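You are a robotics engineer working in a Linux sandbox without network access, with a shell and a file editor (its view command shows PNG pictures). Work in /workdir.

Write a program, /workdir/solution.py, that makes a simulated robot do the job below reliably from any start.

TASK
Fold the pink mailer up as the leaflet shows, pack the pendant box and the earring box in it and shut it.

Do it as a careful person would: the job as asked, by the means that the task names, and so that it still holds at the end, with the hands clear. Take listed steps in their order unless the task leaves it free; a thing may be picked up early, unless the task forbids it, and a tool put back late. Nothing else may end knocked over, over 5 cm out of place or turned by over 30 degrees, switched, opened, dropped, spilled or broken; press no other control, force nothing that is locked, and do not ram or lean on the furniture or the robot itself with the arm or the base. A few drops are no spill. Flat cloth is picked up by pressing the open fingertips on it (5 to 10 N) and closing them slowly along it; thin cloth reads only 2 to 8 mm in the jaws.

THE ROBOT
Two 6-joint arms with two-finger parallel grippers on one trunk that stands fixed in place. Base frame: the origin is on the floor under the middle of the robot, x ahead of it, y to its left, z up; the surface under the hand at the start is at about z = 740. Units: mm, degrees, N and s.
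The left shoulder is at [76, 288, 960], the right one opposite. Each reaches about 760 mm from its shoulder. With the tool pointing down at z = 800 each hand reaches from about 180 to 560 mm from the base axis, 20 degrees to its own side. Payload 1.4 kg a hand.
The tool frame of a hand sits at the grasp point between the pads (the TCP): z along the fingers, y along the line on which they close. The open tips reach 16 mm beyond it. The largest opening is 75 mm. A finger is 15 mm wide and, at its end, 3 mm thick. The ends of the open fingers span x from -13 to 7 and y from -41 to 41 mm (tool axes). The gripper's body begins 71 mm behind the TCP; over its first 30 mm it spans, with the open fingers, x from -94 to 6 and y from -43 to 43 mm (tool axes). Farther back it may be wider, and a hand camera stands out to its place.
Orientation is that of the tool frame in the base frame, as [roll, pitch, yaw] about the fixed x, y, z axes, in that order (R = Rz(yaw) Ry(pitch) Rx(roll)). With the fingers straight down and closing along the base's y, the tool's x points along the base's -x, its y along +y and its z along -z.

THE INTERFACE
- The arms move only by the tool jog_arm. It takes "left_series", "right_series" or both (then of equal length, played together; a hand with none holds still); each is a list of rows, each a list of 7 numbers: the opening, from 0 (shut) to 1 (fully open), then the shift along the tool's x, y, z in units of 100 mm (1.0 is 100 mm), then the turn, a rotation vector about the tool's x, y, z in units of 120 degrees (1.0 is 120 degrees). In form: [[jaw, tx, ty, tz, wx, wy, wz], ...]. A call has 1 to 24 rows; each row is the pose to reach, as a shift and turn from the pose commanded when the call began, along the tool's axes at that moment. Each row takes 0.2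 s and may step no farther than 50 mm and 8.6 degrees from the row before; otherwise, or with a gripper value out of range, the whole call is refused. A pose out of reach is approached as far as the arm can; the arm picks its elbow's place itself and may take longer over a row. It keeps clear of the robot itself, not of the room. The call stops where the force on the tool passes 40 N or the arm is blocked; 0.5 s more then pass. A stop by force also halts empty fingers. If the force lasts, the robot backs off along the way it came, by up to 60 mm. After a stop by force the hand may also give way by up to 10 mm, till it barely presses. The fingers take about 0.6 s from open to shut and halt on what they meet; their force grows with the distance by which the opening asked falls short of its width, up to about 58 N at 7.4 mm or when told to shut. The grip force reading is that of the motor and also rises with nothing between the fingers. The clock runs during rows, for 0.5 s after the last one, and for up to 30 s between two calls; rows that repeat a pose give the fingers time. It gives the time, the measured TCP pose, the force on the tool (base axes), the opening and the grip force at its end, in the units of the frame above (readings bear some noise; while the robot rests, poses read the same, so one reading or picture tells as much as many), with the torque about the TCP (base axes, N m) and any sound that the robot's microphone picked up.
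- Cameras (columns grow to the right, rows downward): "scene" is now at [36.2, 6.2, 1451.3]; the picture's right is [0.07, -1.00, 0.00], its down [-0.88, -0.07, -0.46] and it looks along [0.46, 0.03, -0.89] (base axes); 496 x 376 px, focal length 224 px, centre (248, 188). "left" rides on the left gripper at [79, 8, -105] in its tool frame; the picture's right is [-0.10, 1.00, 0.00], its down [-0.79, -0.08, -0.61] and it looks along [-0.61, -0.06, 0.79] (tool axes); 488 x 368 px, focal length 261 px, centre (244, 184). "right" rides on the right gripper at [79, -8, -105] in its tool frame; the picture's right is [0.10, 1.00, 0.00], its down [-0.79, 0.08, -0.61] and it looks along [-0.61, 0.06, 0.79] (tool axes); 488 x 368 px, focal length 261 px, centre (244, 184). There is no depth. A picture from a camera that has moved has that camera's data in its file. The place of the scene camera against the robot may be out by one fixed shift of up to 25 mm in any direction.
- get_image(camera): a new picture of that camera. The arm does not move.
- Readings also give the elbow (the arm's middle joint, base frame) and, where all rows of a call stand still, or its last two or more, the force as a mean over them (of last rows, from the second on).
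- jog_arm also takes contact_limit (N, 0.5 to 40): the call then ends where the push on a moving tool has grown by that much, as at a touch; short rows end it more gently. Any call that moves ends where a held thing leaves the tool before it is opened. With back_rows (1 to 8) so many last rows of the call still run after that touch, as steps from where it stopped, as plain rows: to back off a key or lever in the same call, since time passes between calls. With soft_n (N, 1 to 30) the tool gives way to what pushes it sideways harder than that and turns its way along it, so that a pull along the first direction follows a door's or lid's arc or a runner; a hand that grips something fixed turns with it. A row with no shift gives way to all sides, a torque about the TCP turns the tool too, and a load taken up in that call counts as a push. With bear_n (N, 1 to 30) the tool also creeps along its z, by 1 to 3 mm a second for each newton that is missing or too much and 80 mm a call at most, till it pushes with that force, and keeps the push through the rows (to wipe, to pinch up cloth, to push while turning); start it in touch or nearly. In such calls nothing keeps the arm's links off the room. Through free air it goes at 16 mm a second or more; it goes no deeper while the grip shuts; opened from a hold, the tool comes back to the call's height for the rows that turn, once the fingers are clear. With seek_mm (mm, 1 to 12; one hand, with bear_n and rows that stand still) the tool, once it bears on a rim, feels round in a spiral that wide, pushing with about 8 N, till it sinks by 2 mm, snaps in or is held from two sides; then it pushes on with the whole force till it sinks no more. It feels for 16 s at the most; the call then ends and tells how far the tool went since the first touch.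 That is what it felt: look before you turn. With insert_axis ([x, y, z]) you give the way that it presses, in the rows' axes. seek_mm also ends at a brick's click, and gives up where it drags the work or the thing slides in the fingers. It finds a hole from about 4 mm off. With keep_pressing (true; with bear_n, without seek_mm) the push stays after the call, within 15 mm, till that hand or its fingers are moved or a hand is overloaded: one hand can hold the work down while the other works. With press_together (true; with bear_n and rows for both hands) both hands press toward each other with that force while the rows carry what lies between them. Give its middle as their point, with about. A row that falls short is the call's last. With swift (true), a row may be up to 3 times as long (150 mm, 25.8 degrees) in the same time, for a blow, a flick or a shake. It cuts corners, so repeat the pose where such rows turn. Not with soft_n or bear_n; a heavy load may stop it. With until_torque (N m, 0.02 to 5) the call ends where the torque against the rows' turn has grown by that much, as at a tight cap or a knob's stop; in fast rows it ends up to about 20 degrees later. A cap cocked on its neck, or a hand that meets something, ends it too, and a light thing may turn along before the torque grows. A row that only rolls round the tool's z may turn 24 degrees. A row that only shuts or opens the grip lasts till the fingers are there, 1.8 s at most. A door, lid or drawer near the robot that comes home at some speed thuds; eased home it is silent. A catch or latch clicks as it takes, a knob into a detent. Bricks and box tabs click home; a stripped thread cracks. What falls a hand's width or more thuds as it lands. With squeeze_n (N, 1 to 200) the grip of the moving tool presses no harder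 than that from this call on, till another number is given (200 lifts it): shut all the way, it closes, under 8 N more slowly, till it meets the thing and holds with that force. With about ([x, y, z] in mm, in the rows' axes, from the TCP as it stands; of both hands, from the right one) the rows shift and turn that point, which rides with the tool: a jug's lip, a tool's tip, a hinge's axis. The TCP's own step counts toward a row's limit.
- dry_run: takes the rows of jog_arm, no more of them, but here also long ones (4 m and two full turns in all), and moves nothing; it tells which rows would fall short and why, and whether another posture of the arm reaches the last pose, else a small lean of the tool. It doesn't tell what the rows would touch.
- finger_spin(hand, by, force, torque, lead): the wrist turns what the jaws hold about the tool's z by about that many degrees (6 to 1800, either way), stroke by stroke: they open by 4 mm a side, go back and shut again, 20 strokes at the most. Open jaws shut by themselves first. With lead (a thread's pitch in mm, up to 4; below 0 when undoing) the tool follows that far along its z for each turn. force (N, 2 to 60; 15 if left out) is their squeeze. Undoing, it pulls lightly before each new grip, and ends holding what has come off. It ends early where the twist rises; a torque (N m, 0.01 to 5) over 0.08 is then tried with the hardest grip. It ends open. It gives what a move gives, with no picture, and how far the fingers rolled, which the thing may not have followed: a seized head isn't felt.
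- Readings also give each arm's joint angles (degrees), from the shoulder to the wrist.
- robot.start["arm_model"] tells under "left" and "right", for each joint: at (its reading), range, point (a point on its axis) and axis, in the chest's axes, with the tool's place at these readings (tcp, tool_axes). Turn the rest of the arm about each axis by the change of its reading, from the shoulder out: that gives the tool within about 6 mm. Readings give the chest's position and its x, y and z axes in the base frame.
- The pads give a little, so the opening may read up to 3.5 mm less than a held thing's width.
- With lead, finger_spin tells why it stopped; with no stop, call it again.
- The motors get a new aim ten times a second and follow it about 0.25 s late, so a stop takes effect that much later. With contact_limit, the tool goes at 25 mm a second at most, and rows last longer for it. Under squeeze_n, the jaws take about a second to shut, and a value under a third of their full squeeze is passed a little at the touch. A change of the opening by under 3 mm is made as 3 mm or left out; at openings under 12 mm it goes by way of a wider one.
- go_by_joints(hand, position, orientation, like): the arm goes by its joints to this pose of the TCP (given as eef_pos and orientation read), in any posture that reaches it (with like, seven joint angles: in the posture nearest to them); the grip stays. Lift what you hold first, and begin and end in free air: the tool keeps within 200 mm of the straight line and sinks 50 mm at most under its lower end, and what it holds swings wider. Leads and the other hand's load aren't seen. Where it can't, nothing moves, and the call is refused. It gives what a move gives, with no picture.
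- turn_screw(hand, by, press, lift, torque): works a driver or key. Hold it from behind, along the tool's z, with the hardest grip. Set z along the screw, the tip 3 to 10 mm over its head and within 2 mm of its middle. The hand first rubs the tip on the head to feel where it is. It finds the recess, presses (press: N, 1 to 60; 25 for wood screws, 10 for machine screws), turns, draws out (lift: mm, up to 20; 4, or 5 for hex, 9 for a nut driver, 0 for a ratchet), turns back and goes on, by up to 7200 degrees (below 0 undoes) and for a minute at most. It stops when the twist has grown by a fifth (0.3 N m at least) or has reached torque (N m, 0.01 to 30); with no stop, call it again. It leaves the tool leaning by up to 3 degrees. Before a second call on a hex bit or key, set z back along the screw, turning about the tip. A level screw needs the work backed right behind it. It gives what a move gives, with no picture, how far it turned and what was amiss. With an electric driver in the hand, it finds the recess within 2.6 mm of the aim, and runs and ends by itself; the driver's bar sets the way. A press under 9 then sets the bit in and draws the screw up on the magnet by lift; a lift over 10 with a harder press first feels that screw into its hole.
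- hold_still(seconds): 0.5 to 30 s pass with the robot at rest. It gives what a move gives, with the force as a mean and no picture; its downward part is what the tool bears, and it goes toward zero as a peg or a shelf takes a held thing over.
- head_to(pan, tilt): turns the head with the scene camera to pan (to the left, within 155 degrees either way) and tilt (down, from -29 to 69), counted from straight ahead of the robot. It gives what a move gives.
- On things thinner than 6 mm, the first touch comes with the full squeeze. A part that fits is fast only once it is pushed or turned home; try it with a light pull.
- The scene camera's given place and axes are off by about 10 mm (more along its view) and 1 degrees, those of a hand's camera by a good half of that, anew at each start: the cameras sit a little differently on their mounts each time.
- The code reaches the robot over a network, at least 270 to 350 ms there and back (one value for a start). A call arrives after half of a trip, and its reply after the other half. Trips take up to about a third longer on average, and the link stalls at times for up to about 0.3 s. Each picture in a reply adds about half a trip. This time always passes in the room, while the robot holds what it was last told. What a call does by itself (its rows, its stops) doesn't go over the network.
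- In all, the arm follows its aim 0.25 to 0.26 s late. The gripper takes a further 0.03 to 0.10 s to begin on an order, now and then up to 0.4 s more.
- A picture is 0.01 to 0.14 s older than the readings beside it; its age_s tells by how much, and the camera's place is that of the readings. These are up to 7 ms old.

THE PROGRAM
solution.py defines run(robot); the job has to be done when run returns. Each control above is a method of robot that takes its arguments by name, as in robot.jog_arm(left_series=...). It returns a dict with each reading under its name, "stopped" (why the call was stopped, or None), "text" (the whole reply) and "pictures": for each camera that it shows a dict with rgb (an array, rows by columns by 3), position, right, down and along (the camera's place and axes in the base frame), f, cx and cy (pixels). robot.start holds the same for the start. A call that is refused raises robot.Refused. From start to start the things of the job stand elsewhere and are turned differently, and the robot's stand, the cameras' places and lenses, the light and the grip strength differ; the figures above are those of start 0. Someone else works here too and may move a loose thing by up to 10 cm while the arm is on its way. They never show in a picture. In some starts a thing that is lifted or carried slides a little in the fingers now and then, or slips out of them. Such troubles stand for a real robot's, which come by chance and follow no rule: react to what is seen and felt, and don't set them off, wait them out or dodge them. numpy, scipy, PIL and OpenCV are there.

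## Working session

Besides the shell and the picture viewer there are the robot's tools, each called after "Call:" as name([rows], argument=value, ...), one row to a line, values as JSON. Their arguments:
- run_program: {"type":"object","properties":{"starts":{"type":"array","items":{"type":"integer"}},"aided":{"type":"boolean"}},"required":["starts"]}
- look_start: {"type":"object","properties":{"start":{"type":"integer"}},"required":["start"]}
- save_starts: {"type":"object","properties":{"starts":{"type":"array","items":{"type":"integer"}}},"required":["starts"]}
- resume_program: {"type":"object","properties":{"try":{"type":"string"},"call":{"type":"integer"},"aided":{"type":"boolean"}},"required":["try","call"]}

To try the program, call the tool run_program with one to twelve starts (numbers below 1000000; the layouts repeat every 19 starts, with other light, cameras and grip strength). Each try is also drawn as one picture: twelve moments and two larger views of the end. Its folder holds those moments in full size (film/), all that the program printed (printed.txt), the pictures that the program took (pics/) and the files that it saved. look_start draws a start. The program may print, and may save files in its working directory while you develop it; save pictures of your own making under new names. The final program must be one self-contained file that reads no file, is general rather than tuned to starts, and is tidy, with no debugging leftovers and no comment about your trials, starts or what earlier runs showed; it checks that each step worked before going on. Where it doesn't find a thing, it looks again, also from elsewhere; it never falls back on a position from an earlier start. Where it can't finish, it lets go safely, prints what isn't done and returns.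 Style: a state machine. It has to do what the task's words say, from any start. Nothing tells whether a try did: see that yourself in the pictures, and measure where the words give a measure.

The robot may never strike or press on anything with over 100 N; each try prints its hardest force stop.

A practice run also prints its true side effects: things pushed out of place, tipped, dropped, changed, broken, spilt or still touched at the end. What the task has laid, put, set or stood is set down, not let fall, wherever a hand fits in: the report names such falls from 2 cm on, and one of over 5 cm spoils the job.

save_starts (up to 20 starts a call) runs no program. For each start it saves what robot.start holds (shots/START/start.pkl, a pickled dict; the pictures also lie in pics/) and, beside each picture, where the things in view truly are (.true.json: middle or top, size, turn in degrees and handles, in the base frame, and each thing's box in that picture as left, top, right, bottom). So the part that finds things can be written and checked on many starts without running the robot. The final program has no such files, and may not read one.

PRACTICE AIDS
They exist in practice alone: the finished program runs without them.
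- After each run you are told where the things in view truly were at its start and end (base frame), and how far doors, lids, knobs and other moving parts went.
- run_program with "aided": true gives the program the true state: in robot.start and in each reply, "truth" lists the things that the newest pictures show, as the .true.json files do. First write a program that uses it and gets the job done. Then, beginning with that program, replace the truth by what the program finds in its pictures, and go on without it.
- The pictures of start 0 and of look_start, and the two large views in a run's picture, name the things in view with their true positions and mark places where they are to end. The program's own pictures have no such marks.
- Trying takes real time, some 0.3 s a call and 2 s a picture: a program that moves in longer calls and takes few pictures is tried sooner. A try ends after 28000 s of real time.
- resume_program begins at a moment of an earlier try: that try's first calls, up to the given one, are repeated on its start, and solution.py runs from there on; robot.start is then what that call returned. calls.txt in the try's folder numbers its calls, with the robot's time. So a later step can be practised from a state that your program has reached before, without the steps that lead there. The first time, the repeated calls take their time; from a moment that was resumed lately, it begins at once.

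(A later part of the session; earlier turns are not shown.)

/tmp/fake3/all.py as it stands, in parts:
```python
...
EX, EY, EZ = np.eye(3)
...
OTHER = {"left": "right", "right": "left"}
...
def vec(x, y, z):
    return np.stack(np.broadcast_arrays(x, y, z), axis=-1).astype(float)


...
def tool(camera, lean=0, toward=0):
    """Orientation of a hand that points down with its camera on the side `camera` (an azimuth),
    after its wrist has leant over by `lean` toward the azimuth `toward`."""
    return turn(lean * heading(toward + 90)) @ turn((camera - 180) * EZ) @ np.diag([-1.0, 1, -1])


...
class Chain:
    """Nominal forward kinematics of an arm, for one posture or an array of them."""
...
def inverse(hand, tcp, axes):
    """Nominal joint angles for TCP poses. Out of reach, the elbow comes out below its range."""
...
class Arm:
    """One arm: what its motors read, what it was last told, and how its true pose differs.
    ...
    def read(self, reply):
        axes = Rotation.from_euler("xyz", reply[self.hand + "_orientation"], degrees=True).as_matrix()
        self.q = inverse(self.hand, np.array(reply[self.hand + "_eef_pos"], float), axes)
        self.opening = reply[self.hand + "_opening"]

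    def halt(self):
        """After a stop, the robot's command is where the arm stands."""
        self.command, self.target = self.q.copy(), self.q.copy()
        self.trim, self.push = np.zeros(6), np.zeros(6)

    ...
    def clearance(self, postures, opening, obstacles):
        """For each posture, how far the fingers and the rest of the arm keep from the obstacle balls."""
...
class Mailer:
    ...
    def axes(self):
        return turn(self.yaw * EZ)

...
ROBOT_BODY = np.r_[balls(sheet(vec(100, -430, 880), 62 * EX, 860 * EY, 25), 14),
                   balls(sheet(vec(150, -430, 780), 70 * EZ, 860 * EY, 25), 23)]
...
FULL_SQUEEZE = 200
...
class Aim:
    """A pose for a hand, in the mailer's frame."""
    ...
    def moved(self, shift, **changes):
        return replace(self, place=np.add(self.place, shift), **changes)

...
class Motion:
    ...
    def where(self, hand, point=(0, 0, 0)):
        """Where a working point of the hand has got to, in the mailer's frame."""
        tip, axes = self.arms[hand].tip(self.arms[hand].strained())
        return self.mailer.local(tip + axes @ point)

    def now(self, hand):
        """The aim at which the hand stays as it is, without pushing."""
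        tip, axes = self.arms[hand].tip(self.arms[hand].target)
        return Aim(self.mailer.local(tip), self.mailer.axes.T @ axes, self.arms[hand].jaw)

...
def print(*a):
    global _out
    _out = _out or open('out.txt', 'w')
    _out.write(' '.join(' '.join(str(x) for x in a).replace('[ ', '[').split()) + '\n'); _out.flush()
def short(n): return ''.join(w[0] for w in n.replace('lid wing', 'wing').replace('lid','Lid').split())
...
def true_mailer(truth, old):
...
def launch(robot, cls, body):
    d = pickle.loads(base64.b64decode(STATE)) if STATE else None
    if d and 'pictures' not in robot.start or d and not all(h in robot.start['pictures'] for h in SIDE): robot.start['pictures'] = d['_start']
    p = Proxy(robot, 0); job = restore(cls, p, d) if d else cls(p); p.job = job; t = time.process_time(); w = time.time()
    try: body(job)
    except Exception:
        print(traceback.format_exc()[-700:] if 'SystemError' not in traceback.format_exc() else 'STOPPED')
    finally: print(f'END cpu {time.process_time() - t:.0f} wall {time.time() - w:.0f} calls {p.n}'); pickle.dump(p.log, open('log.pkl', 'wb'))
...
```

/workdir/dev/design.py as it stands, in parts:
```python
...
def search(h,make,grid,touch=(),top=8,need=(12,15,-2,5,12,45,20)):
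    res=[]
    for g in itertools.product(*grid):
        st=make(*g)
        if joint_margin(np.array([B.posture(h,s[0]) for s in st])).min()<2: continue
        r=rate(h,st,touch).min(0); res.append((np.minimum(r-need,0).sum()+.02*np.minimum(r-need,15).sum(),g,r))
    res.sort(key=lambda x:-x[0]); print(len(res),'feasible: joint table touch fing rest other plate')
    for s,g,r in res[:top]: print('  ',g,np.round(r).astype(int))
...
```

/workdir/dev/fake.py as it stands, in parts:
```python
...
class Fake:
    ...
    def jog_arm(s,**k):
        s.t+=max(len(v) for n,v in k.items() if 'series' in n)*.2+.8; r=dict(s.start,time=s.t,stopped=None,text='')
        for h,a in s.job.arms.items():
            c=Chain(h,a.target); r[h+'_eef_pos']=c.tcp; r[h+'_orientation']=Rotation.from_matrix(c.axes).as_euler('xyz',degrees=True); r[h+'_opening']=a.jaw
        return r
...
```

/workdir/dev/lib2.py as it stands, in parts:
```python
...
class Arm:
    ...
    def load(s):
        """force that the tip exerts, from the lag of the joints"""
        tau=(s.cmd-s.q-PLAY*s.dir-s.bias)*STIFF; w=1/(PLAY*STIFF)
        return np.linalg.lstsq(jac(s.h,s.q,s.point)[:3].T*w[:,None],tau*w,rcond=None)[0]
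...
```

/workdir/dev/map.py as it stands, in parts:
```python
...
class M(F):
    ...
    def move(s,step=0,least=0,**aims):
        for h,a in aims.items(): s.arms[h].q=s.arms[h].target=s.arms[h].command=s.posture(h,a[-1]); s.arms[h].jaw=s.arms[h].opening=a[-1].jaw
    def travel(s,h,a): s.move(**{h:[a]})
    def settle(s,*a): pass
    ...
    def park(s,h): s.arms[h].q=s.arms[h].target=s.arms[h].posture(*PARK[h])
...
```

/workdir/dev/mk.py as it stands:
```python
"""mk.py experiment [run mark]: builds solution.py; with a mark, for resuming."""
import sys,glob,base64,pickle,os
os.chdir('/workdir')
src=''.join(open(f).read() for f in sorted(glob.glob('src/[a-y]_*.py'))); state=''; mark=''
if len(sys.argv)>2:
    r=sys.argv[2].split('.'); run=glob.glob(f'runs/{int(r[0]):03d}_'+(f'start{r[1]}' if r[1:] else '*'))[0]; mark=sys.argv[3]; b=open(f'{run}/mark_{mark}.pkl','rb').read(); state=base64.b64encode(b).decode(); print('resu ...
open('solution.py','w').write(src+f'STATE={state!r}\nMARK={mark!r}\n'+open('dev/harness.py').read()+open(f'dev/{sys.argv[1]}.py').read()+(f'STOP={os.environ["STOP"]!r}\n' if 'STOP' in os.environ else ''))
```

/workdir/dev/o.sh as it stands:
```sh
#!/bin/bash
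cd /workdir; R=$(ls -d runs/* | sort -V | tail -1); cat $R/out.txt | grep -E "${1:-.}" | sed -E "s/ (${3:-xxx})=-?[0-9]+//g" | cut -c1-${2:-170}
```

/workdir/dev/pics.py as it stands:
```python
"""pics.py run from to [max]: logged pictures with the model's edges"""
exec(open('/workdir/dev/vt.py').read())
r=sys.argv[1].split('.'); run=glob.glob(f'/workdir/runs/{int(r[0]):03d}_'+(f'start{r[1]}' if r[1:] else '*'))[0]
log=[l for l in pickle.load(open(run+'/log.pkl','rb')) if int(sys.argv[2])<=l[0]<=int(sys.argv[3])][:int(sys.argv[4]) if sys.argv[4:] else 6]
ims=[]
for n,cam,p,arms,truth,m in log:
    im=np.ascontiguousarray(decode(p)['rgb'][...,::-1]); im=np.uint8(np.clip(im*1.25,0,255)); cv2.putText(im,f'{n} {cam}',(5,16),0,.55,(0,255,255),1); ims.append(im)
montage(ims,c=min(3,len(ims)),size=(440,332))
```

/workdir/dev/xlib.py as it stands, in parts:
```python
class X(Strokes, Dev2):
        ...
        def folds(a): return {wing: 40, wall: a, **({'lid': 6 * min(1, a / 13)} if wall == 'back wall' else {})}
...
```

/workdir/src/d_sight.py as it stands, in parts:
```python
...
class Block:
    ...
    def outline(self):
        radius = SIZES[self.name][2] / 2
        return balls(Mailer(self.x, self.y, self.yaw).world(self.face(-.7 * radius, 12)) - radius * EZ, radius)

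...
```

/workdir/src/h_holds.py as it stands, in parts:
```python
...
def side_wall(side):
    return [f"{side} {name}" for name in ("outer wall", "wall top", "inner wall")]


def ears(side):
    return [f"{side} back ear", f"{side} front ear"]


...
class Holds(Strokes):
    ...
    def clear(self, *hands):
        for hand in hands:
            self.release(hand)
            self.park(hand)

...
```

```bash
cd /workdir && cat > dev/j2.py <<'E'
exec(open('/workdir/dev/j1.py').read()) if False else None
E
cat dev/j1.py > dev/j2.py; cat >> dev/j2.py <<'E'
class E(D):
    """traces the truth after each call of a state"""
    def jog(s, series, **o):
        try: super().jog(series, **o)
        finally:
            if getattr(s, 'trace', None):
                hand = next(iter(series)); s.robot.get_image(camera='scene'); s.robot.get_image(camera=hand); t = true_mailer(s.robot.truth.values(), s.mailer)[0]
                a = s.arms[hand]
                print('    ~', s.robot.n, hand[0], 'tip', s.where(hand), 'aim', s.now(hand).place, 'jaw', a.opening, 'm', np.array([t.x - s.mailer.x, t.y - s.mailer.y, t.yaw - s.mailer.yaw]) + s.gauge, *[f'{short(k)}={t.folds[k]:.0f}' for k in s.trace])
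    def roll_side_wall(s, hand):
        s.trace = side_wall(hand) + ears(hand) + ['front wall', 'back wall']
        try: super().roll_side_wall(hand)
        finally: s.trace = None
        raise SystemError('stop')
def run(robot): launch(robot, E, body)
E
python3 dev/mk.py j2 84.13 21
```

```text
resume 084_start13 call 365
```

Call:
resume_program(try="084_start13", call=365, aided=true)

```text
start 13: the program ran to its end; ended at 1153 s after 145 calls; force stops 0; side effects: mailer is still touched; mailer front is still touched; picture: runs/085_start13/film.png
truly, at the start (base frame, mm): pink mailer middle [338.0, 166.0, 741.0], turned -113.0 degrees; pendant box middle [403.0, -161.0, 757.0], turned 126.0 degrees; pink mailer inside top [342.0, 164.0, 743.0], turned -113.0 degrees; earring box middle [487.0, -99.0, 757.0], turned 126.0 degrees; pink mailer front wall middle [260.0, 200.0, 741.0], turned to 0.0 degrees (shut 90.0, open 0.0); pink mailer left outer wall middle [386.0, 276.0, 741.0], turned to -0.0 degrees (shut 90.0, open 0.0); pink mailer left front ear middle [304.0, 299.0, 741.0], turned to -0.0 degrees (shut 90.0, open 0.0); pink mailer back wall middle [417.0, 132.0, 741.0], turned to -0.0 degrees (shut 90.0, open 0.0); pink mailer left wall top middle [400.0, 308.0, 741.0], turned to 0.0 degrees (shut 90.0, open 0.0); pink mailer left back ear middle [459.0, 232.0, 741.0], turned to 0.0 degrees (shut 90.0, open 0.0); pink mailer right front ear middle [218.0, 100.0, 741.0], turned to -0.0 degrees (shut 90.0, open 0.0); pink mailer right outer wall middle [291.0, 56.0, 741.0], turned to -0.0 degrees (shut 90.0, open 0.0); pink mailer left inner wall middle [414.0, 339.0, 741.0], turned to 0.0 degrees (shut 90.0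, open 0.0); pink mailer right back ear middle [372.0, 33.0, 741.0], turned to 0.0 degrees (shut 90.0, open 0.0); pink mailer right wall top middle [277.0, 24.0, 741.0], turned to 0.0 degrees (shut 90.0, open 0.0); pink mailer lid middle [494.0, 98.0, 741.0], turned to -0.0 degrees (shut 90.0, open 0.0)
truly, at the end (base frame, mm): pink mailer middle [377.0, 195.0, 741.0], turned -91.0 degrees; pendant box middle [403.0, -161.0, 757.0], turned 126.0 degrees; pink mailer inside top [381.0, 195.0, 743.0], turned -91.0 degrees; earring box middle [487.0, -99.0, 757.0], turned 126.0 degrees; pink mailer right wall top middle [376.0, 110.0, 805.0], turned to 76.2 degrees (shut 90.0, open 0.0); pink mailer front wall middle [321.0, 195.0, 773.0], turned to 86.5 degrees (shut 90.0, open 0.0); pink mailer left front ear middle [323.0, 304.0, 772.0], turned to 0.0 degrees (shut 90.0, open 0.0); pink mailer right inner wall middle [376.0, 113.0, 775.0], turned to 103.0 degrees (shut 90.0, open 0.0); pink mailer right outer wall middle [376.0, 106.0, 773.0], turned to 89.7 degrees (shut 90.0, open 0.0); pink mailer right front ear middle [344.0, 110.0, 773.0], turned to 89.5 degrees (shut 90.0, open 0.0); pink mailer right back ear middle [410.0, 109.0, 774.0], turned to 89.4 degrees (shut 90.0, open 0.0); pink mailer left outer wall middle [378.0, 315.0, 742.0], turned to 0.2 degrees (shut 90.0, open 0.0); pink mailer right lid wing middle [459.0, 94.0, 852.0], turned to 0.9 degrees (shut 90.0, open 0.0); pink mailer left wall top middle [379.0, 350.0, 742.0], turned to 0.0 degrees (shut 90.0, open 0.0); pink mailer back wall middle [435.0, 194.0, 773.0], turned to 82.7 degrees (shut 90.0, open 0.0); pink mailer lid middle [461.0, 194.0, 852.0], turned to -17.3 degrees (shut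 90.0, open 0.0)
truly, parts that move: pink mailer front wall turns from 90 (shut) to 0 (open) degrees: 0 at the start, 0 to 89 on the way, 86.5 at the end; pink mailer left outer wall turns from 90 (shut) to 0 (open) degrees: -0 at the start, -0.7 to 0.8 on the way, 0.2 at the end; pink mailer left front ear turns from 90 (shut) to 0 (open) degrees: -0 at the start, -0 to 0.1 on the way, 0 at the end; pink mailer back wall turns from 90 (shut) to 0 (open) degrees: -0 at the start, -0.1 to 150.6 on the way, 82.7 at the end; pink mailer left wall top turns from 90 (shut) to 0 (open) degrees: 0 at the start, 0 to 0.3 on the way, 0 at the end; pink mailer left back ear turns from 90 (shut) to 0 (open) degrees: 0 at the start, -31.6 to 0.2 on the way, -16.6 at the end; pink mailer right front ear turns from 90 (shut) to 0 (open) degrees: -0 at the start, -0 to 160 on the way, 89.5 at the end; pink mailer right outer wall turns from 90 (shut) to 0 (open) degrees: -0 at the start, -0.2 to 90.4 on the way, 89.7 at the end
```

```bash
cd /workdir; dev/o.sh . 200
```

```text
21 roll the right wall [call 365 t 992 cpu 1]
plan r cost [0 0 0 2 5 6 5 6] lean 30 to 180 cam -180
~ 368 r tip [ -9.7 -208.4 60.7] aim [ -8.3 -207.7 61.5] jaw 74.1 m [-2.4 -1.1 -0.1] row=46 rwt=16 riw=1 rbe=88 rfe=83 fw=87 bw=82
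~ 372 r tip [ -9.7 -208.7 60.7] aim [ -8.3 -207.7 61.5] jaw 74.1 m [-2. 0.1 0.1] row=46 rwt=16 riw=1 rbe=88 rfe=83 fw=87 bw=82
~ 375 r tip [-9.2 -85.7 73.9] aim [-8.3 -78.1 71.9] jaw 74.1 m [-2.1 0.2 -0. ] row=90 rwt=71 riw=18 rbe=90 rfe=90 fw=87 bw=82
~ 378 r tip [-4. -73.4 42.2] aim [-8.3 -84.6 33. ] jaw 70.5 m [-1.7 0.1 0.1] row=90 rwt=78 riw=45 rbe=90 rfe=90 fw=87 bw=83
~ 381 r tip [-4.2 -81.5 39.9] aim [-8.3 -84.6 33. ] jaw 16.8 m [-1.1 0.1 0.1] row=90 rwt=85 riw=80 rbe=90 rfe=90 fw=87 bw=84
grip r 16.8
~ 384 r tip [-5.2 -80.7 39.9] aim [-8.3 -84.6 33. ] jaw 55.8 m [-1.2 0. 0.1] row=87 rwt=76 riw=62 rbe=89 rfe=89 fw=87 bw=84
~ 387 r tip [-13.9 -85.6 7.5] aim [-10. -84.6 12. ] jaw 55.8 m [-1.2 -0. 0.1] row=89 rwt=87 riw=74 rbe=89 rfe=89 fw=87 bw=84
~ 390 r tip [-13.2 -84.2 8.1] aim [-10. -84.6 12. ] jaw 8.7 m [-1.2 -0.1 0.1] row=90 rwt=74 riw=106 rbe=90 rfe=90 fw=87 bw=84
grip r 8.7
TEXT 391 ["right hand out of reach, approached as far as the arm can: row 1 (row 1: the arm can't take that pose from this posture; short by 0.0 mm and 3.0 degre"]
right q [60. 54. 0. 78. 28. 113. 54.] from [60. 54. 78. 28. 113. 54.] to [60. 55. 78. 30. 113. 54.] at [349.7, 128.9, 765.3] F [1.3, 1.1, 0.8] rows 1
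~ 393 r tip [-13.1 -85.8 6.7] aim [-12.9 -85.7 7.2] jaw 29.7 m [-1.2 -0.1 0.1] row=90 rwt=75 riw=104 rbe=90 rfe=90 fw=87 bw=84
!! ['latch', 'roll_side_wall', 'roll_side_wall', 'grip', 'grip', 'jog', 'jog']
Could not roll the right wall: an arm stopped: it fell short of its aim.
TEXT 395 ["right hand out of reach, approached as far as the arm can: row 1 (row 1: the arm can't take that pose from this posture; short by 0.0 mm and 4.0 degre"]
right q [60. 52. 0. 82. 22. 114. 55.] from [60. 52. 82. 22. 114. 55.] to [60. 54. 78. 28. 113. 55.] at [351.5, 131.6, 765.5] F [0.1, -0.2, -0.8] rows 1
relocate 0.002/36 at [380. 190. -1.] off [-0. 0.2 -0.2]
look 0.000/47 0.001/72 at [380. 188. -1.] off [0.5 -0.5 0.3] fw=88 bw=84 L=-17 lbe=-17 lw=22 rfe=83(90) rbe=89 row=90 rwt=93(75) riw=93(104)
22 roll the right wall [call 400 t 1039 cpu 3]
plan r cost [0 0 1 1 4 5 5 5] lean 30 to 180 cam -180
~ 403 r tip [-21.8 -162.2 67.7] aim [ -8.3 -145.8 90.5] jaw 73.5 m [-1.6 0.8 -0.2] row=90 rwt=75 riw=104 rbe=90 rfe=90 fw=87 bw=83
~ 407 r tip [-19.9 -160.7 69.2] aim [ -8.3 -145.8 90.5] jaw 73.5 m [-1.6 -0.1 -0.3] row=90 rwt=75 riw=104 rbe=90 rfe=90 fw=87 bw=83
~ 410 r tip [-20.5 -160. 70.6] aim [ -8.3 -145.8 90.5] jaw 73.5 m [-1.5 -0.1 -0.2] row=90 rwt=75 riw=104 rbe=90 rfe=90 fw=87 bw=83
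~ 413 r tip [-20.5 -159.6 69.4] aim [ -8.3 -145.8 90.5] jaw 73.5 m [-1.5 -0.1 -0.2] row=90 rwt=75 riw=104 rbe=90 rfe=90 fw=87 bw=83
~ 416 r tip [-20.4 -159.9 69.1] aim [ -8.3 -145.8 90.5] jaw 73.5 m [-1.4 -0.1 -0.2] row=90 rwt=75 riw=104 rbe=90 rfe=90 fw=87 bw=83
~ 419 r tip [-20.4 -159.9 69.1] aim [ -8.3 -145.8 90.5] jaw 73.5 m [-1.4 -0.1 -0.2] row=90 rwt=75 riw=104 rbe=90 rfe=90 fw=87 bw=83
~ 422 r tip [-28.4 -103.4 40. ] aim [-8.3 -78.1 71.9] jaw 73.5 m [-1.4 -0.2 -0.2] row=90 rwt=75 riw=104 rbe=90 rfe=90 fw=87 bw=83
~ 425 r tip [-20.1 -96.2 15.5] aim [-8.3 -84.6 33. ] jaw 70.2 m [-1.4 -0.2 -0.2] row=90 rwt=75 riw=104 rbe=90 rfe=90 fw=87 bw=83
~ 428 r tip [-17.9 -86. 14.5] aim [-8.3 -84.6 33. ] jaw 9.3 m [-1.4 -0.3 -0.2] row=90 rwt=77 riw=104 rbe=90 rfe=90 fw=87 bw=83
grip r 9.3
~ 431 r tip [-18. -91.8 13.8] aim [-8.3 -84.6 33. ] jaw 56.4 m [-1.7 -0.2 -0.3] row=90 rwt=77 riw=102 rbe=90 rfe=90 fw=87 bw=83
~ 434 r tip [-14.3 -90.1 5.1] aim [-10. -84.6 12. ] jaw 56.4 m [-1.7 -0.2 -0.3] row=90 rwt=77 riw=102 rbe=90 rfe=90 fw=87 bw=83
~ 437 r tip [-12.8 -83.4 6.6] aim [-10. -84.6 12. ] jaw 9.0 m [-1.7 -0.3 -0.4] row=90 rwt=78 riw=103 rbe=89 rfe=90 fw=87 bw=83
grip r 9.0
~ 440 r tip [-12.6 -92.6 6.2] aim [-10. -84.6 12. ] jaw 29.7 m [-1.7 -0.2 -0.4] row=90 rwt=78 riw=102 rbe=89 rfe=90 fw=86 bw=83
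TEXT 441 ["right hand out of reach, approached as far as the arm can: row 5 (row 5: the arm would meet the robot's body; short by 12.0 mm and 0.0 degrees)"]
right q [62. 47. 0. 86. 27. 115. 57.] from [60. 52. 83. 24. 115. 55.] to [64. 44. 78. 40. 115. 59.] at [329.2, 117.1, 785.4] F [3.3, 2.2, -1.7] rows 7
~ 443 r tip [-32.2 -96.2 28.3] aim [-32.2 -96.2 28. ] jaw 30.0 m [-4.1 -1.8 -1.6] row=90 rwt=75 riw=104 rbe=90 rfe=90 fw=86 bw=83
!! ['latch', 'roll_side_wall', 'roll_side_wall', 'move', 'jog', 'jog']
Could not roll the right wall: an arm stopped: it fell short of its aim.
TEXT 446 ["right hand out of reach, approached as far as the arm can: row 1 (row 1: the arm would meet the robot's body; short by 7.0 mm and 0.0 degrees)"]
right q [62. 46. 0. 86. 28. 116. 58.] from [62. 46. 86. 28. 116. 58.] to [64. 40. 85. 36. 116. 61.] at [327.9, 114.5, 787.8] F [1.7, 2.2, -0.9] rows 7
relocate 0.020/35 at [380. 189. -1.] off [2.9 3. 2.2]
look 0.001/49 at [379. 185. -3.] off [1.9 -1.4 0. ] fw=88 bw=83 L=-17 lbe=-17 lw=22 rfe=84(90) rbe=89 row=84(90) rwt=93(75) riw=93(104)
23 roll the right wall [call 449 t 1092 cpu 5]
plan r cost [0 0 0 1 4 5 5 5] lean 30 to 180 cam -180
~ 452 r tip [ -3.9 -150.1 86.2] aim [ 9.7 -145.8 90.5] jaw 73.8 m [-2.8 2.4 0.4] row=90 rwt=75 riw=104 rbe=90 rfe=90 fw=86 bw=83
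~ 456 r tip [ -4.1 -150. 85.3] aim [ 9.7 -145.8 90.5] jaw 73.8 m [-2.4 1.7 0.5] row=90 rwt=75 riw=104 rbe=90 rfe=90 fw=86 bw=83
~ 459 r tip [ 1.4 -153.6 86.3] aim [ 9.7 -145.8 90.5] jaw 73.8 m [-2.2 1.7 0.6] row=90 rwt=75 riw=104 rbe=90 rfe=90 fw=86 bw=83
~ 462 r tip [ -1.1 -155. 83.3] aim [ 9.7 -145.8 90.5] jaw 73.8 m [-2.2 1.7 0.6] row=90 rwt=75 riw=104 rbe=90 rfe=90 fw=86 bw=83
~ 465 r tip [ 1.7 -155.6 84.6] aim [ 9.7 -145.8 90.5] jaw 73.8 m [-2.2 1.7 0.6] row=90 rwt=75 riw=104 rbe=90 rfe=90 fw=86 bw=83
~ 468 r tip [ 3.6 -153.6 86.6] aim [ 9.7 -145.8 90.5] jaw 73.8 m [-2.2 1.7 0.6] row=90 rwt=75 riw=104 rbe=90 rfe=90 fw=86 bw=83
~ 471 r tip [-6.2 -95.2 52.3] aim [ 9.7 -78.1 71.9] jaw 73.8 m [-2.1 1.7 0.6] row=90 rwt=75 riw=104 rbe=90 rfe=90 fw=86 bw=83
~ 474 r tip [ 1.3 -93.9 25.6] aim [ 9.7 -84.6 33. ] jaw 69.9 m [-2. 1.7 0.6] row=90 rwt=75 riw=104 rbe=90 rfe=90 fw=86 bw=83
~ 477 r tip [ 0.6 -85.5 25.4] aim [ 9.7 -84.6 33. ] jaw 9.0 m [-2. 1.7 0.6] row=90 rwt=78 riw=103 rbe=90 rfe=90 fw=86 bw=83
grip r 9.0
~ 480 r tip [-0.5 -90.4 24.2] aim [ 9.7 -84.6 33. ] jaw 55.5 m [-2. 1.7 0.6] row=90 rwt=77 riw=102 rbe=89 rfe=90 fw=86 bw=83
~ 483 r tip [-7.9 -99.5 7.8] aim [ 8. -84.6 12. ] jaw 55.5 m [-1.9 1.7 0.7] row=90 rwt=77 riw=102 rbe=89 rfe=90 fw=86 bw=83
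~ 486 r tip [-4.5 -85.1 6.6] aim [ 8. -84.6 12. ] jaw 8.7 m [-1.8 1.7 0.7] row=90 rwt=78 riw=103 rbe=90 rfe=90 fw=86 bw=83
grip r 8.7
~ 489 r tip [-4.8 -93. 6.8] aim [ 8. -84.6 12. ] jaw 29.7 m [-1.7 1.6 0.8] row=90 rwt=77 riw=102 rbe=89 rfe=90 fw=86 bw=83
~ 492 r tip [-37.5 -93.1 69.1] aim [-29.5 -84.6 76.9] jaw 29.7 m [-1.6 1.6 0.8] row=90 rwt=75 riw=104 rbe=90 rfe=90 fw=86 bw=83
~ 495 r tip [-1.7 -92.3 72.6] aim [ 6.9 -84.6 81. ] jaw 2.7 m [-1.6 1.6 0.8] row=90 rwt=76 riw=104 rbe=90 rfe=90 fw=86 bw=83
~ 498 r tip [ 3.9 -88.7 80.1] aim [ 6.9 -84.6 81. ] jaw 2.7 m [-1.2 1.2 0.7] row=90 rwt=76 riw=104 rbe=90 rfe=90 fw=86 bw=83
~ 501 r tip [ 1.8 -89.8 78.4] aim [ 6.9 -84.6 81. ] jaw 2.7 m [-1.2 1.2 0.8] row=90 rwt=76 riw=104 rbe=90 rfe=90 fw=86 bw=83
~ 504 r tip [-0.6 -91.6 76.3] aim [ 6.9 -84.6 81. ] jaw 2.7 m [-1.2 1.2 0.8] row=90 rwt=76 riw=104 rbe=90 rfe=90 fw=86 bw=83
~ 507 r tip [ 4.8 -89. 84.2] aim [ 6.9 -84.6 81. ] jaw 2.7 m [-1.2 1.2 0.8] row=90 rwt=76 riw=104 rbe=90 rfe=90 fw=86 bw=83
~ 510 r tip [ 3.6 -90.8 85. ] aim [ 6.9 -84.6 86. ] jaw 2.7 m [-1.2 1.2 0.8] row=90 rwt=76 riw=103 rbe=89 rfe=90 fw=86 bw=83
STOPPED
END cpu 5 wall 129 calls 510
```

```bash
cd /workdir && cat > dev/t12.py <<'E'
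import glob,pickle,sys
exec(''.join(open(f).read() for f in sorted(glob.glob('/workdir/src/[a-e]_*.py'))))
np.set_printoptions(precision=1,suppress=True,linewidth=200)
def test(run,mark,hand,qs,jaw):
    d=pickle.load(open(f'/workdir/runs/{run}/mark_{mark}.pkl','rb')); arms={}
    for h,v in d['_arms'].items(): arms[h]=Arm.__new__(Arm); arms[h].__dict__.update(v); arms[h].errors=np.r_[np.zeros(18),-1,-1]
    o=arms[OTHER[hand]]; a=arms[hand]; qs=np.array(qs,float)
    print(run,'other q',o.q,'cmd',o.command)
    for name,b in (('other now',o.outline(o.q,o.jaw)),('other cmd',o.outline(o.command,o.jaw)),('plate',ROBOT_BODY[ROBOT_BODY[:,3]==14]),('beam',ROBOT_BODY[ROBOT_BODY[:,3]==23])):
        print('  ',name,np.min(a.clearance(qs,jaw,b),0))
    c=Chain(hand,qs); print('   cam',c.tcp+c.axes@[81,0,-108],'wrist',c.wrist,'knuckle',c.knuckle)
test('084_start13',21,'right',[[60,55,78,30,113,54],[60,54,78,28,113,54],[62,47,86,27,115,57],[64,44,78,40,115,59]],30)
test('084_start10',20,'right',[[59,59,69,36,114,59],[60,55,66,39,116,60]],30)
test('084_start7',15,'right',[[59,59,69,36,114,59]],30)
E
python3 dev/t12.py; python3 dev/pics.py 85 385 392 6
```

```text
084_start13 other q [ -3.6  25.4 135.8  22.8  52.6 -96.3] cmd [ -3.5  29.1 137.7  21.7  61.2 -96. ]
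   other now [46.9 44.4 59.1 46.5]
   other cmd [56.9 52.9 63.2 53.4]
   plate [54.3 52.3 22.8 -9.6]
   beam [20.7 26.4  3.   7. ]
   cam [[216.6 111.8 806.9]
 [221.1 119.6 813.6]
 [198.7 110.7 832.8]
 [185.5 122.6 887.4]] wrist [[ 299.   113.9  917.5]
 [ 300.5  116.6  926.3]
 [ 275.2  104.8  947.3]
 [ 264.2  118.7 1000.6]] knuckle [[ 288.2   95.2  988.2]
 [ 287.9   94.7  995.8]
 [ 263.4   82.5 1016.8]
 [ 254.2   98.1 1070.9]]
084_start10 other q [  -7.    27.2  132.8   27.8   52.4 -101.6] cmd [  -6.9   30.7  134.3   25.3   61.2 -101.3]
   other now [50.7 39.7]
   other cmd [54.4 48. ]
   plate [63.2 43.5]
   beam [38.4 41.4]
   cam [[234.1 133.8 810.5]
 [236.8 149.7 851.9]] wrist [[315.8 125.7 921.3]
 [311.2 135.1 967.2]] knuckle [[ 305.3  108.3  992.4]
 [ 298.6  113.2 1036.6]]
084_start7 other q [ -3.8  23.4 138.9  18.3  52.  -99.2] cmd [ -3.9  26.9 140.9  19.3  60.6 -98.5]
   other now [37.8]
   other cmd [41.2]
   plate [63.2]
   beam [38.4]
   cam [[234.1 133.8 810.5]] wrist [[315.8 125.7 921.3]] knuckle [[305.3 108.3 992.4]]
```

View /workdir/v/a.png

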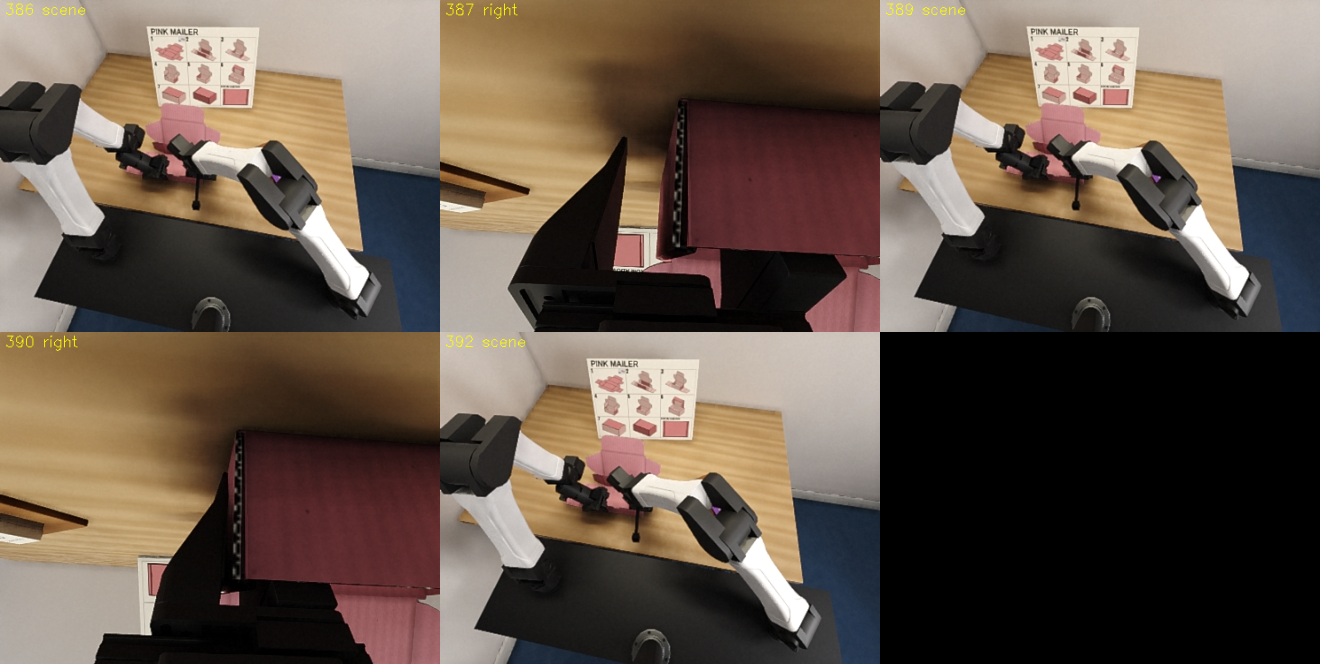

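```bash
cd /workdir && cat dev/j1.py > dev/j2.py; cat >> dev/j2.py <<'E'
def body(s):
    h = 'right'; a = s.arms[h]
    def raw(tag, rows, **o):
        r = s.robot.r.jog_arm(right_series=rows, **o); a.read(r)
        print(tag, 'q', a.q, 'sum %.1f' % a.q[1:4].sum(), 'cmd sum %.1f' % a.command[1:4].sum(), r['right_eef_pos'], [l[55:200] for l in r['text'].split('\n') if 'short' in l])
    aim = Aim(vec(-10, -84.6, 85), tool(180, 30, 180), 30, point=2 * EX)
    for away in (0, 1):
        if away: s.park(h); s.clear('left')
        s.travel(h, aim.moved(30 * EZ)); s.move(**{h: [aim]}); s.settle(h)
        print('away', away, a.q, 'cmd', a.command, 'clear', np.min(a.clearance(a.q[None], 30, s.arms['left'].outline(s.arms['left'].q, 0))), np.min(a.clearance(a.q[None], 30, ROBOT_BODY)))
        print(s.robot.r.dry_run(right_series=[[.8, 0, 0, 0, 0, 0, 0]])['text'][:300])
        raw('still', [[.4, 0, 0, 0, 0, 0, 0]] * 8)
        raw('shut', [[.1, 0, 0, 0, 0, 0, 0]], squeeze_n=200)
        raw('open', [[.8, 0, 0, 0, 0, 0, 0]], squeeze_n=200)
        raw('shut', [[.1, 0, 0, 0, 0, 0, 0]], squeeze_n=16)
        raw('open', [[.8, 0, 0, 0, 0, 0, 0]])
        raw('still', [[.4, 0, 0, 0, 0, 0, 0]] * 8)
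        a.halt(); s.move(**{h: [aim.moved(40 * EZ)]})
E
python3 dev/mk.py j2 84.13 21
```

```text
resume 084_start13 call 365
```

Call:
resume_program(try="084_start13", call=365)

```text
start 13: the program ran to its end; ended at 1060 s after 32 calls; force stops 0; side effects: none; picture: runs/086_start13/film.png
truly, at the start (base frame, mm): pink mailer middle [338.0, 166.0, 741.0], turned -113.0 degrees; pendant box middle [403.0, -161.0, 757.0], turned 126.0 degrees; pink mailer inside top [342.0, 164.0, 743.0], turned -113.0 degrees; earring box middle [487.0, -99.0, 757.0], turned 126.0 degrees; pink mailer front wall middle [260.0, 200.0, 741.0], turned to 0.0 degrees (shut 90.0, open 0.0); pink mailer left outer wall middle [386.0, 276.0, 741.0], turned to -0.0 degrees (shut 90.0, open 0.0); pink mailer left front ear middle [304.0, 299.0, 741.0], turned to -0.0 degrees (shut 90.0, open 0.0); pink mailer back wall middle [417.0, 132.0, 741.0], turned to -0.0 degrees (shut 90.0, open 0.0); pink mailer left wall top middle [400.0, 308.0, 741.0], turned to 0.0 degrees (shut 90.0, open 0.0); pink mailer left back ear middle [459.0, 232.0, 741.0], turned to 0.0 degrees (shut 90.0, open 0.0); pink mailer right front ear middle [218.0, 100.0, 741.0], turned to -0.0 degrees (shut 90.0, open 0.0); pink mailer right outer wall middle [291.0, 56.0, 741.0], turned to -0.0 degrees (shut 90.0, open 0.0); pink mailer left inner wall middle [414.0, 339.0, 741.0], turned to 0.0 degrees (shut 90.0, open 0.0); pink mailer right back ear middle [372.0, 33.0, 741.0], turned to 0.0 degrees (shut 90.0, open 0.0); pink mailer right wall top middle [277.0, 24.0, 741.0], turned to 0.0 degrees (shut 90.0, open 0.0); pink mailer lid middle [494.0, 98.0, 741.0], turned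 to -0.0 degrees (shut 90.0, open 0.0)
truly, at the end (base frame, mm): pink mailer middle [388.0, 203.0, 742.0], turned -92.0 degrees; pink mailer inside top [392.0, 203.0, 743.0], turned -92.0 degrees; earring box middle [487.0, -99.0, 757.0], turned 126.0 degrees; pink mailer right inner wall middle [382.0, 51.0, 818.0], turned to 1.2 degrees (shut 90.0, open 0.0); pink mailer right front ear middle [329.0, 117.0, 780.0], turned to 81.6 degrees (shut 90.0, open 0.0); pink mailer right wall top middle [382.0, 68.0, 788.0], turned to 16.1 degrees (shut 90.0, open 0.0); pink mailer right lid wing middle [472.0, 100.0, 851.0], turned to 1.0 degrees (shut 90.0, open 0.0); pink mailer right back ear middle [420.0, 116.0, 775.0], turned to 88.0 degrees (shut 90.0, open 0.0); pink mailer right outer wall middle [383.0, 92.0, 763.0], turned to 43.8 degrees (shut 90.0, open 0.0); pink mailer lid middle [476.0, 200.0, 850.0], turned to -17.2 degrees (shut 90.0, open 0.0); pink mailer front wall middle [314.0, 206.0, 766.0], turned to 50.5 degrees (shut 90.0, open 0.0); pink mailer back wall middle [447.0, 201.0, 773.0], turned to 80.1 degrees (shut 90.0, open 0.0); pink mailer tuck flap middle [513.0, 198.0, 921.0], turned to -0.9 degrees (shut 90.0, open 0.0); pink mailer left lid wing middle [473.0, 299.0, 854.0], turned to 21.3 degrees (shut 90.0, open 0.0); pink mailer left front ear middle [319.0, 315.0, 765.0], turned to 0.0 degrees (shut 90.0, open 0.0); pink mailer left back ear middle [456.0, 309.0, 770.0], turned to -12.1 degrees (shut 90.0, open 0.0)
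truly, parts that move: pink mailer front wall turns from 90 (shut) to 0 (open) degrees: 0 at the start, 0 to 87.3 on the way, 50.5 at the end; pink mailer left outer wall turns from 90 (shut) to 0 (open) degrees: -0 at the start, -0.1 to 0.2 on the way, -0.1 at the end; pink mailer left front ear turns from 90 (shut) to 0 (open) degrees: -0 at the start, -0 to -0 on the way, 0 at the end; pink mailer back wall turns from 90 (shut) to 0 (open) degrees: -0 at the start, -0 to 81.5 on the way, 80.1 at the end; pink mailer left wall top turns from 90 (shut) to 0 (open) degrees: 0 at the start, 0 to 0.1 on the way, 0.1 at the end; pink mailer left back ear turns from 90 (shut) to 0 (open) degrees: 0 at the start, -16.7 to 0 on the way, -12.1 at the end; pink mailer right front ear turns from 90 (shut) to 0 (open) degrees: -0 at the start, -0 to 83.3 on the way, 81.6 at the end; pink mailer right outer wall turns from 90 (shut) to 0 (open) degrees: -0 at the start, -0 to 45.7 on the way, 43.8 at the end
```

```bash
cd /workdir; dev/o.sh . 260
```

```text
away 0 [59.3 47.5 70.4 41.1 113.3 53.2] cmd [59.3 47.2 70.2 41.2 113. 53.3] clear 63.41195867770544 39.27612828739184
every row is in reach
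still q [59.3 47.3 70.6 41. 113.2 53.3] sum 159.0 cmd sum 158.7 [354.4, 130.3, 843.0] []
shut q [59.2 47.3 70.6 41.1 113.2 53.3] sum 159.0 cmd sum 158.7 [354.5, 130.3, 843.1] []
open q [59.3 47.2 70.9 40.7 113.2 53.3] sum 158.7 cmd sum 158.7 [354.0, 131.2, 843.2] []
shut q [59.3 47. 70.5 41.2 113. 53.4] sum 158.7 cmd sum 158.7 [353.8, 131.9, 846.1] []
open q [59.3 47. 70.5 41.2 113. 53.4] sum 158.7 cmd sum 158.7 [354.1, 131.7, 846.0] []
still q [59.3 47.1 70.4 41.2 113. 53.4] sum 158.7 cmd sum 158.7 [354.3, 131.5, 845.9] []
away 1 [59.2 47.6 69.7 41.8 113.3 53.6] cmd [59.2 47.4 69.3 42.1 113.5 53.9] clear 157.8765447018751 40.11288668953107
every row is in reach
still q [59.2 47.5 69.8 41.7 113.2 53.6] sum 159.0 cmd sum 158.7 [355.6, 131.3, 845.3] []
shut q [59.2 47.5 69.9 41.3 113.2 53.6] sum 158.6 cmd sum 158.7 [356.3, 132.3, 845.5] []
open q [59.2 47.4 69.7 41.7 113.4 53.6] sum 158.9 cmd sum 158.7 [356.0, 131.4, 846.5] []
shut q [59.2 47.2 69.5 41.8 113.5 53.6] sum 158.6 cmd sum 158.7 [356.6, 132.4, 849.2] []
open q [59.2 47.2 69.5 41.8 113.4 53.6] sum 158.5 cmd sum 158.7 [356.9, 132.2, 849.2] []
still q [59.2 47.3 69.3 42.1 113.4 53.6] sum 158.7 cmd sum 158.7 [356.6, 131.8, 849.1] []
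END cpu 0 wall 32 calls 383
```

```bash
cd /workdir && cat dev/j1.py > dev/j2.py; cat >> dev/j2.py <<'E'
def body(s):
    h = 'right'; a = s.arms[h]; o = s.arms['left']
    aim = Aim(vec(-10, -84.6, 85), tool(180, 30, 180), 30, point=2 * EX)
    s.travel(h, aim.moved(30 * EZ)); s.move(**{h: [aim]}); s.settle(h)
    e = a.errors, o.errors
    def clear(q, jaw):
        a.errors = o.errors = np.r_[np.zeros(18), -1, -1]
        c = [np.min(a.clearance(q[None], jaw, o.outline(p, 0))) for p in (o.q, o.command)] + [np.min(a.clearance(q[None], jaw, ROBOT_BODY))]
        a.errors, o.errors = e; return np.array(c)
    c0 = Chain(h, a.command)
    for way in ([0, 1, 0], [0, 0, -1], [0, .5, -1], [-.5, .5, -1], [.5, 1, -.5], [0, 1, 1], [-1, 0, 0], [-1, 0, -1]):
        for jaw in (8, 74):
            ds = np.arange(1, 25) * 4.
            t = s.robot.r.dry_run(right_series=[[jaw / 75, *(d * np.array(way) @ c0.axes / 100), 0, 0, 0] for d in ds])['text']
            m = re.search(r'row (\d+)', t); k = int(m[1]) if m else 24
            print(way, jaw, 'row', k, clear(inverse(h, c0.tcp + ds[k - 1] * np.array(way), c0.axes), jaw), t[:170])
E
python3 dev/mk.py j2 84.13 21
```

```text
resume 084_start13 call 365
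```

Call:
resume_program(try="084_start13", call=365)

```text
start 13: the program ran to its end; ended at 1004 s after 19 calls; force stops 0; side effects: mailer is still touched; mailer front is still touched; picture: runs/087_start13/film.png
truly, at the start (base frame, mm): pink mailer middle [338.0, 166.0, 741.0], turned -113.0 degrees; pendant box middle [403.0, -161.0, 757.0], turned 126.0 degrees; pink mailer inside top [342.0, 164.0, 743.0], turned -113.0 degrees; earring box middle [487.0, -99.0, 757.0], turned 126.0 degrees; pink mailer front wall middle [260.0, 200.0, 741.0], turned to 0.0 degrees (shut 90.0, open 0.0); pink mailer left outer wall middle [386.0, 276.0, 741.0], turned to -0.0 degrees (shut 90.0, open 0.0); pink mailer left front ear middle [304.0, 299.0, 741.0], turned to -0.0 degrees (shut 90.0, open 0.0); pink mailer back wall middle [417.0, 132.0, 741.0], turned to -0.0 degrees (shut 90.0, open 0.0); pink mailer left wall top middle [400.0, 308.0, 741.0], turned to 0.0 degrees (shut 90.0, open 0.0); pink mailer left back ear middle [459.0, 232.0, 741.0], turned to 0.0 degrees (shut 90.0, open 0.0); pink mailer right front ear middle [218.0, 100.0, 741.0], turned to -0.0 degrees (shut 90.0, open 0.0); pink mailer right outer wall middle [291.0, 56.0, 741.0], turned to -0.0 degrees (shut 90.0, open 0.0); pink mailer left inner wall middle [414.0, 339.0, 741.0], turned to 0.0 degrees (shut 90.0, open 0.0); pink mailer right back ear middle [372.0, 33.0, 741.0], turned to 0.0 degrees (shut 90.0, open 0.0); pink mailer right wall top middle [277.0, 24.0, 741.0], turned to 0.0 degrees (shut 90.0, open 0.0); pink mailer lid middle [494.0, 98.0, 741.0], turned to -0.0 degrees (shut 90.0, open 0.0)
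truly, at the end (base frame, mm): pink mailer middle [379.0, 199.0, 741.0], turned -89.0 degrees; pink mailer inside top [383.0, 199.0, 743.0], turned -89.0 degrees; earring box middle [487.0, -99.0, 757.0], turned 126.0 degrees; pink mailer front wall middle [323.0, 198.0, 773.0], turned to 87.3 degrees (shut 90.0, open 0.0); pink mailer left front ear middle [321.0, 307.0, 772.0], turned to 0.0 degrees (shut 90.0, open 0.0); pink mailer right front ear middle [349.0, 111.0, 773.0], turned to 83.3 degrees (shut 90.0, open 0.0); pink mailer right inner wall middle [382.0, 50.0, 820.0], turned to 1.3 degrees (shut 90.0, open 0.0); pink mailer right wall top middle [382.0, 65.0, 790.0], turned to 16.3 degrees (shut 90.0, open 0.0); pink mailer right outer wall middle [381.0, 89.0, 764.0], turned to 45.7 degrees (shut 90.0, open 0.0); pink mailer right back ear middle [416.0, 114.0, 775.0], turned to 88.0 degrees (shut 90.0, open 0.0); pink mailer left outer wall middle [376.0, 319.0, 742.0], turned to 0.2 degrees (shut 90.0, open 0.0); pink mailer right lid wing middle [467.0, 101.0, 851.0], turned to 1.0 degrees (shut 90.0, open 0.0); pink mailer back wall middle [438.0, 200.0, 773.0], turned to 81.5 degrees (shut 90.0, open 0.0); pink mailer left back ear middle [442.0, 308.0, 770.0], turned to -16.7 degrees (shut 90.0, open 0.0); pink mailer lid middle [465.0, 201.0, 851.0], turned to -17.2 degrees (shut 90.0, open 0.0); pink mailer left inner wall middle [375.0, 388.0, 742.0], turned to -0.0 degrees (shut 90.0, open 0.0)
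truly, parts that move: pink mailer front wall turns from 90 (shut) to 0 (open) degrees: 0 at the start, 0 to 87.3 on the way, 87.3 at the end; pink mailer left outer wall turns from 90 (shut) to 0 (open) degrees: -0 at the start, -0 to 0.2 on the way, 0.2 at the end; pink mailer left front ear turns from 90 (shut) to 0 (open) degrees: -0 at the start, -0 to -0 on the way, 0 at the end; pink mailer back wall turns from 90 (shut) to 0 (open) degrees: -0 at the start, -0 to 81.5 on the way, 81.5 at the end; pink mailer left wall top turns from 90 (shut) to 0 (open) degrees: 0 at the start, 0 to 0.1 on the way, 0.1 at the end; pink mailer left back ear turns from 90 (shut) to 0 (open) degrees: 0 at the start, -16.7 to 0 on the way, -16.7 at the end; pink mailer right front ear turns from 90 (shut) to 0 (open) degrees: -0 at the start, -0 to 83.3 on the way, 83.3 at the end; pink mailer right outer wall turns from 90 (shut) to 0 (open) degrees: -0 at the start, -0 to 45.7 on the way, 45.7 at the end
```

```bash
cd /workdir; dev/o.sh . 260
```

```text
[0, 1, 0] 8 row 19 [2.9 15.6 31.4] right hand would fall short: row 19, 20, 21, 22, 23, 24 (row 19: the arm can't take that pose from this posture; short by 6.0 mm and 0.0 degrees; no clear posture reaches
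[0, 1, 0] 74 row 19 [-4.1 -3.4 31.4] right hand would fall short: row 19, 20, 21, 22, 23, 24 (row 19: the arm can't take that pose from this posture; short by 6.0 mm and 0.0 degrees; no clear posture reaches
[0, 0, -1] 8 row 24 [49.2 54. 37.4] every row is in reach
[0, 0, -1] 74 row 24 [23.1 30. 37.4] every row is in reach
[0, 0.5, -1] 8 row 24 [1.4 6.2 37.3] every row is in reach
[0, 0.5, -1] 74 row 24 [-5.7 -11.1 37.3] every row is in reach
[-0.5, 0.5, -1] 8 row 22 [4.5 11.3 -7. ] right hand would fall short: row 22, 23, 24 (row 22: the arm would meet the robot's body; short by 4.0 mm and 0.0 degrees; no clear posture reaches the last pose from her
[-0.5, 0.5, -1] 74 row 22 [-10.9 -5.9 -7. ] right hand would fall short: row 22, 23, 24 (row 22: the arm would meet the robot's body; short by 4.0 mm and 0.0 degrees; no clear posture reaches the last pose from her
[0.5, 1, -0.5] 8 row 17 [0.5 13.2 42.5] right hand would fall short: row 17, 18, 19, 20, 21, 22, 23, 24 (row 17: the arm can't take that pose from this posture; short by 7.0 mm and 0.0 degrees; no clear posture
[0.5, 1, -0.5] 74 row 17 [-10.1 -0.8 42.5] right hand would fall short: row 17, 18, 19, 20, 21, 22, 23, 24 (row 17: the arm can't take that pose from this posture; short by 7.0 mm and 0.0 degrees; no clear posture
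[0, 1, 1] 8 row 14 [30.5 43.1 59.6] right hand would fall short: row 14, 15, 16, 17, 18, 19, 20, 21, 22, 23, 24 (row 14: the arm can't take that pose from this posture; short by 5.0 mm and 0.0 degrees; no c
[0, 1, 1] 74 row 14 [12.4 21.3 59.6] right hand would fall short: row 14, 15, 16, 17, 18, 19, 20, 21, 22, 23, 24 (row 14: the arm can't take that pose from this posture; short by 5.0 mm and 0.0 degrees; no c
[-1, 0, 0] 8 row 24 [63.3 67.5 -19.1] every row is in reach
[-1, 0, 0] 74 row 24 [43.4 53.3 -19.1] every row is in reach
[-1, 0, -1] 8 row 12 [44.4 52.7 -9.5] right hand would fall short: row 12, 13, 14, 15, 16, 17, 18, 19, 20, 21, 22, 23, 24 (row 12: the arm would meet the robot's body; short by 8.0 mm and 0.0 degrees; no clea
[-1, 0, -1] 74 row 12 [28.4 35.5 -9.5] right hand would fall short: row 12, 13, 14, 15, 16, 17, 18, 19, 20, 21, 22, 23, 24 (row 12: the arm would meet the robot's body; short by 8.0 mm and 0.0 degrees; no clea
END cpu 0 wall 9 calls 368
```

```bash
cd /workdir && cat dev/j1.py > dev/j2.py; cat >> dev/j2.py <<'E'
class E(D):
    def grip(s, h, jaw, squeeze=FULL_SQUEEZE):
        a = s.arms[h]
        def raw(tag, rows, **o):
            r = s.robot.r.jog_arm(right_series=rows, **o); a.read(r)
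            print(tag, 'q', a.q, 'sum %.1f' % a.q[1:4].sum(), 'cmd sum %.1f' % a.command[1:4].sum(), r['right_eef_pos'], r['right_opening'], [l[55:400] for l in r['text'].split('\n') if 'short' in l])
        if jaw == 56: s.robot.get_image(camera='scene'); s.robot.get_image(camera=h)
        if jaw != 30: return super().grip(h, jaw, squeeze)
        print('q', a.q, 'cmd', a.command, Chain(h, a.command).tcp)
        print(s.robot.r.dry_run(right_series=[[.4, 0, 0, 0, 0, 0, 0]])['text'][:300])
        raw('hold', [[0, 0, 0, 0, 0, 0, 0]] * 3)
        raw('open', [[.4, 0, 0, 0, 0, 0, 0]], squeeze_n=200)
        print(s.robot.r.dry_run(right_series=[[.4, 0, 0, 0, 0, 0, 0]])['text'][:300])
        for _ in range(3): raw('still', [[.4, 0, 0, 0, 0, 0, 0]] * 3)
        for _ in range(2): raw('open', [[.6, 0, 0, 0, 0, 0, 0]]); raw('shut', [[.3, 0, 0, 0, 0, 0, 0]])
        for _ in range(2): raw('open3', [[.6, 0, 0, 0, 0, 0, 0]] * 3); raw('shut3', [[.3, 0, 0, 0, 0, 0, 0]] * 3)
        raise SystemError('stop')
def run(robot): launch(robot, E, body)
E
python3 dev/mk.py j2 84.13 21
```

```text
resume 084_start13 call 365
```

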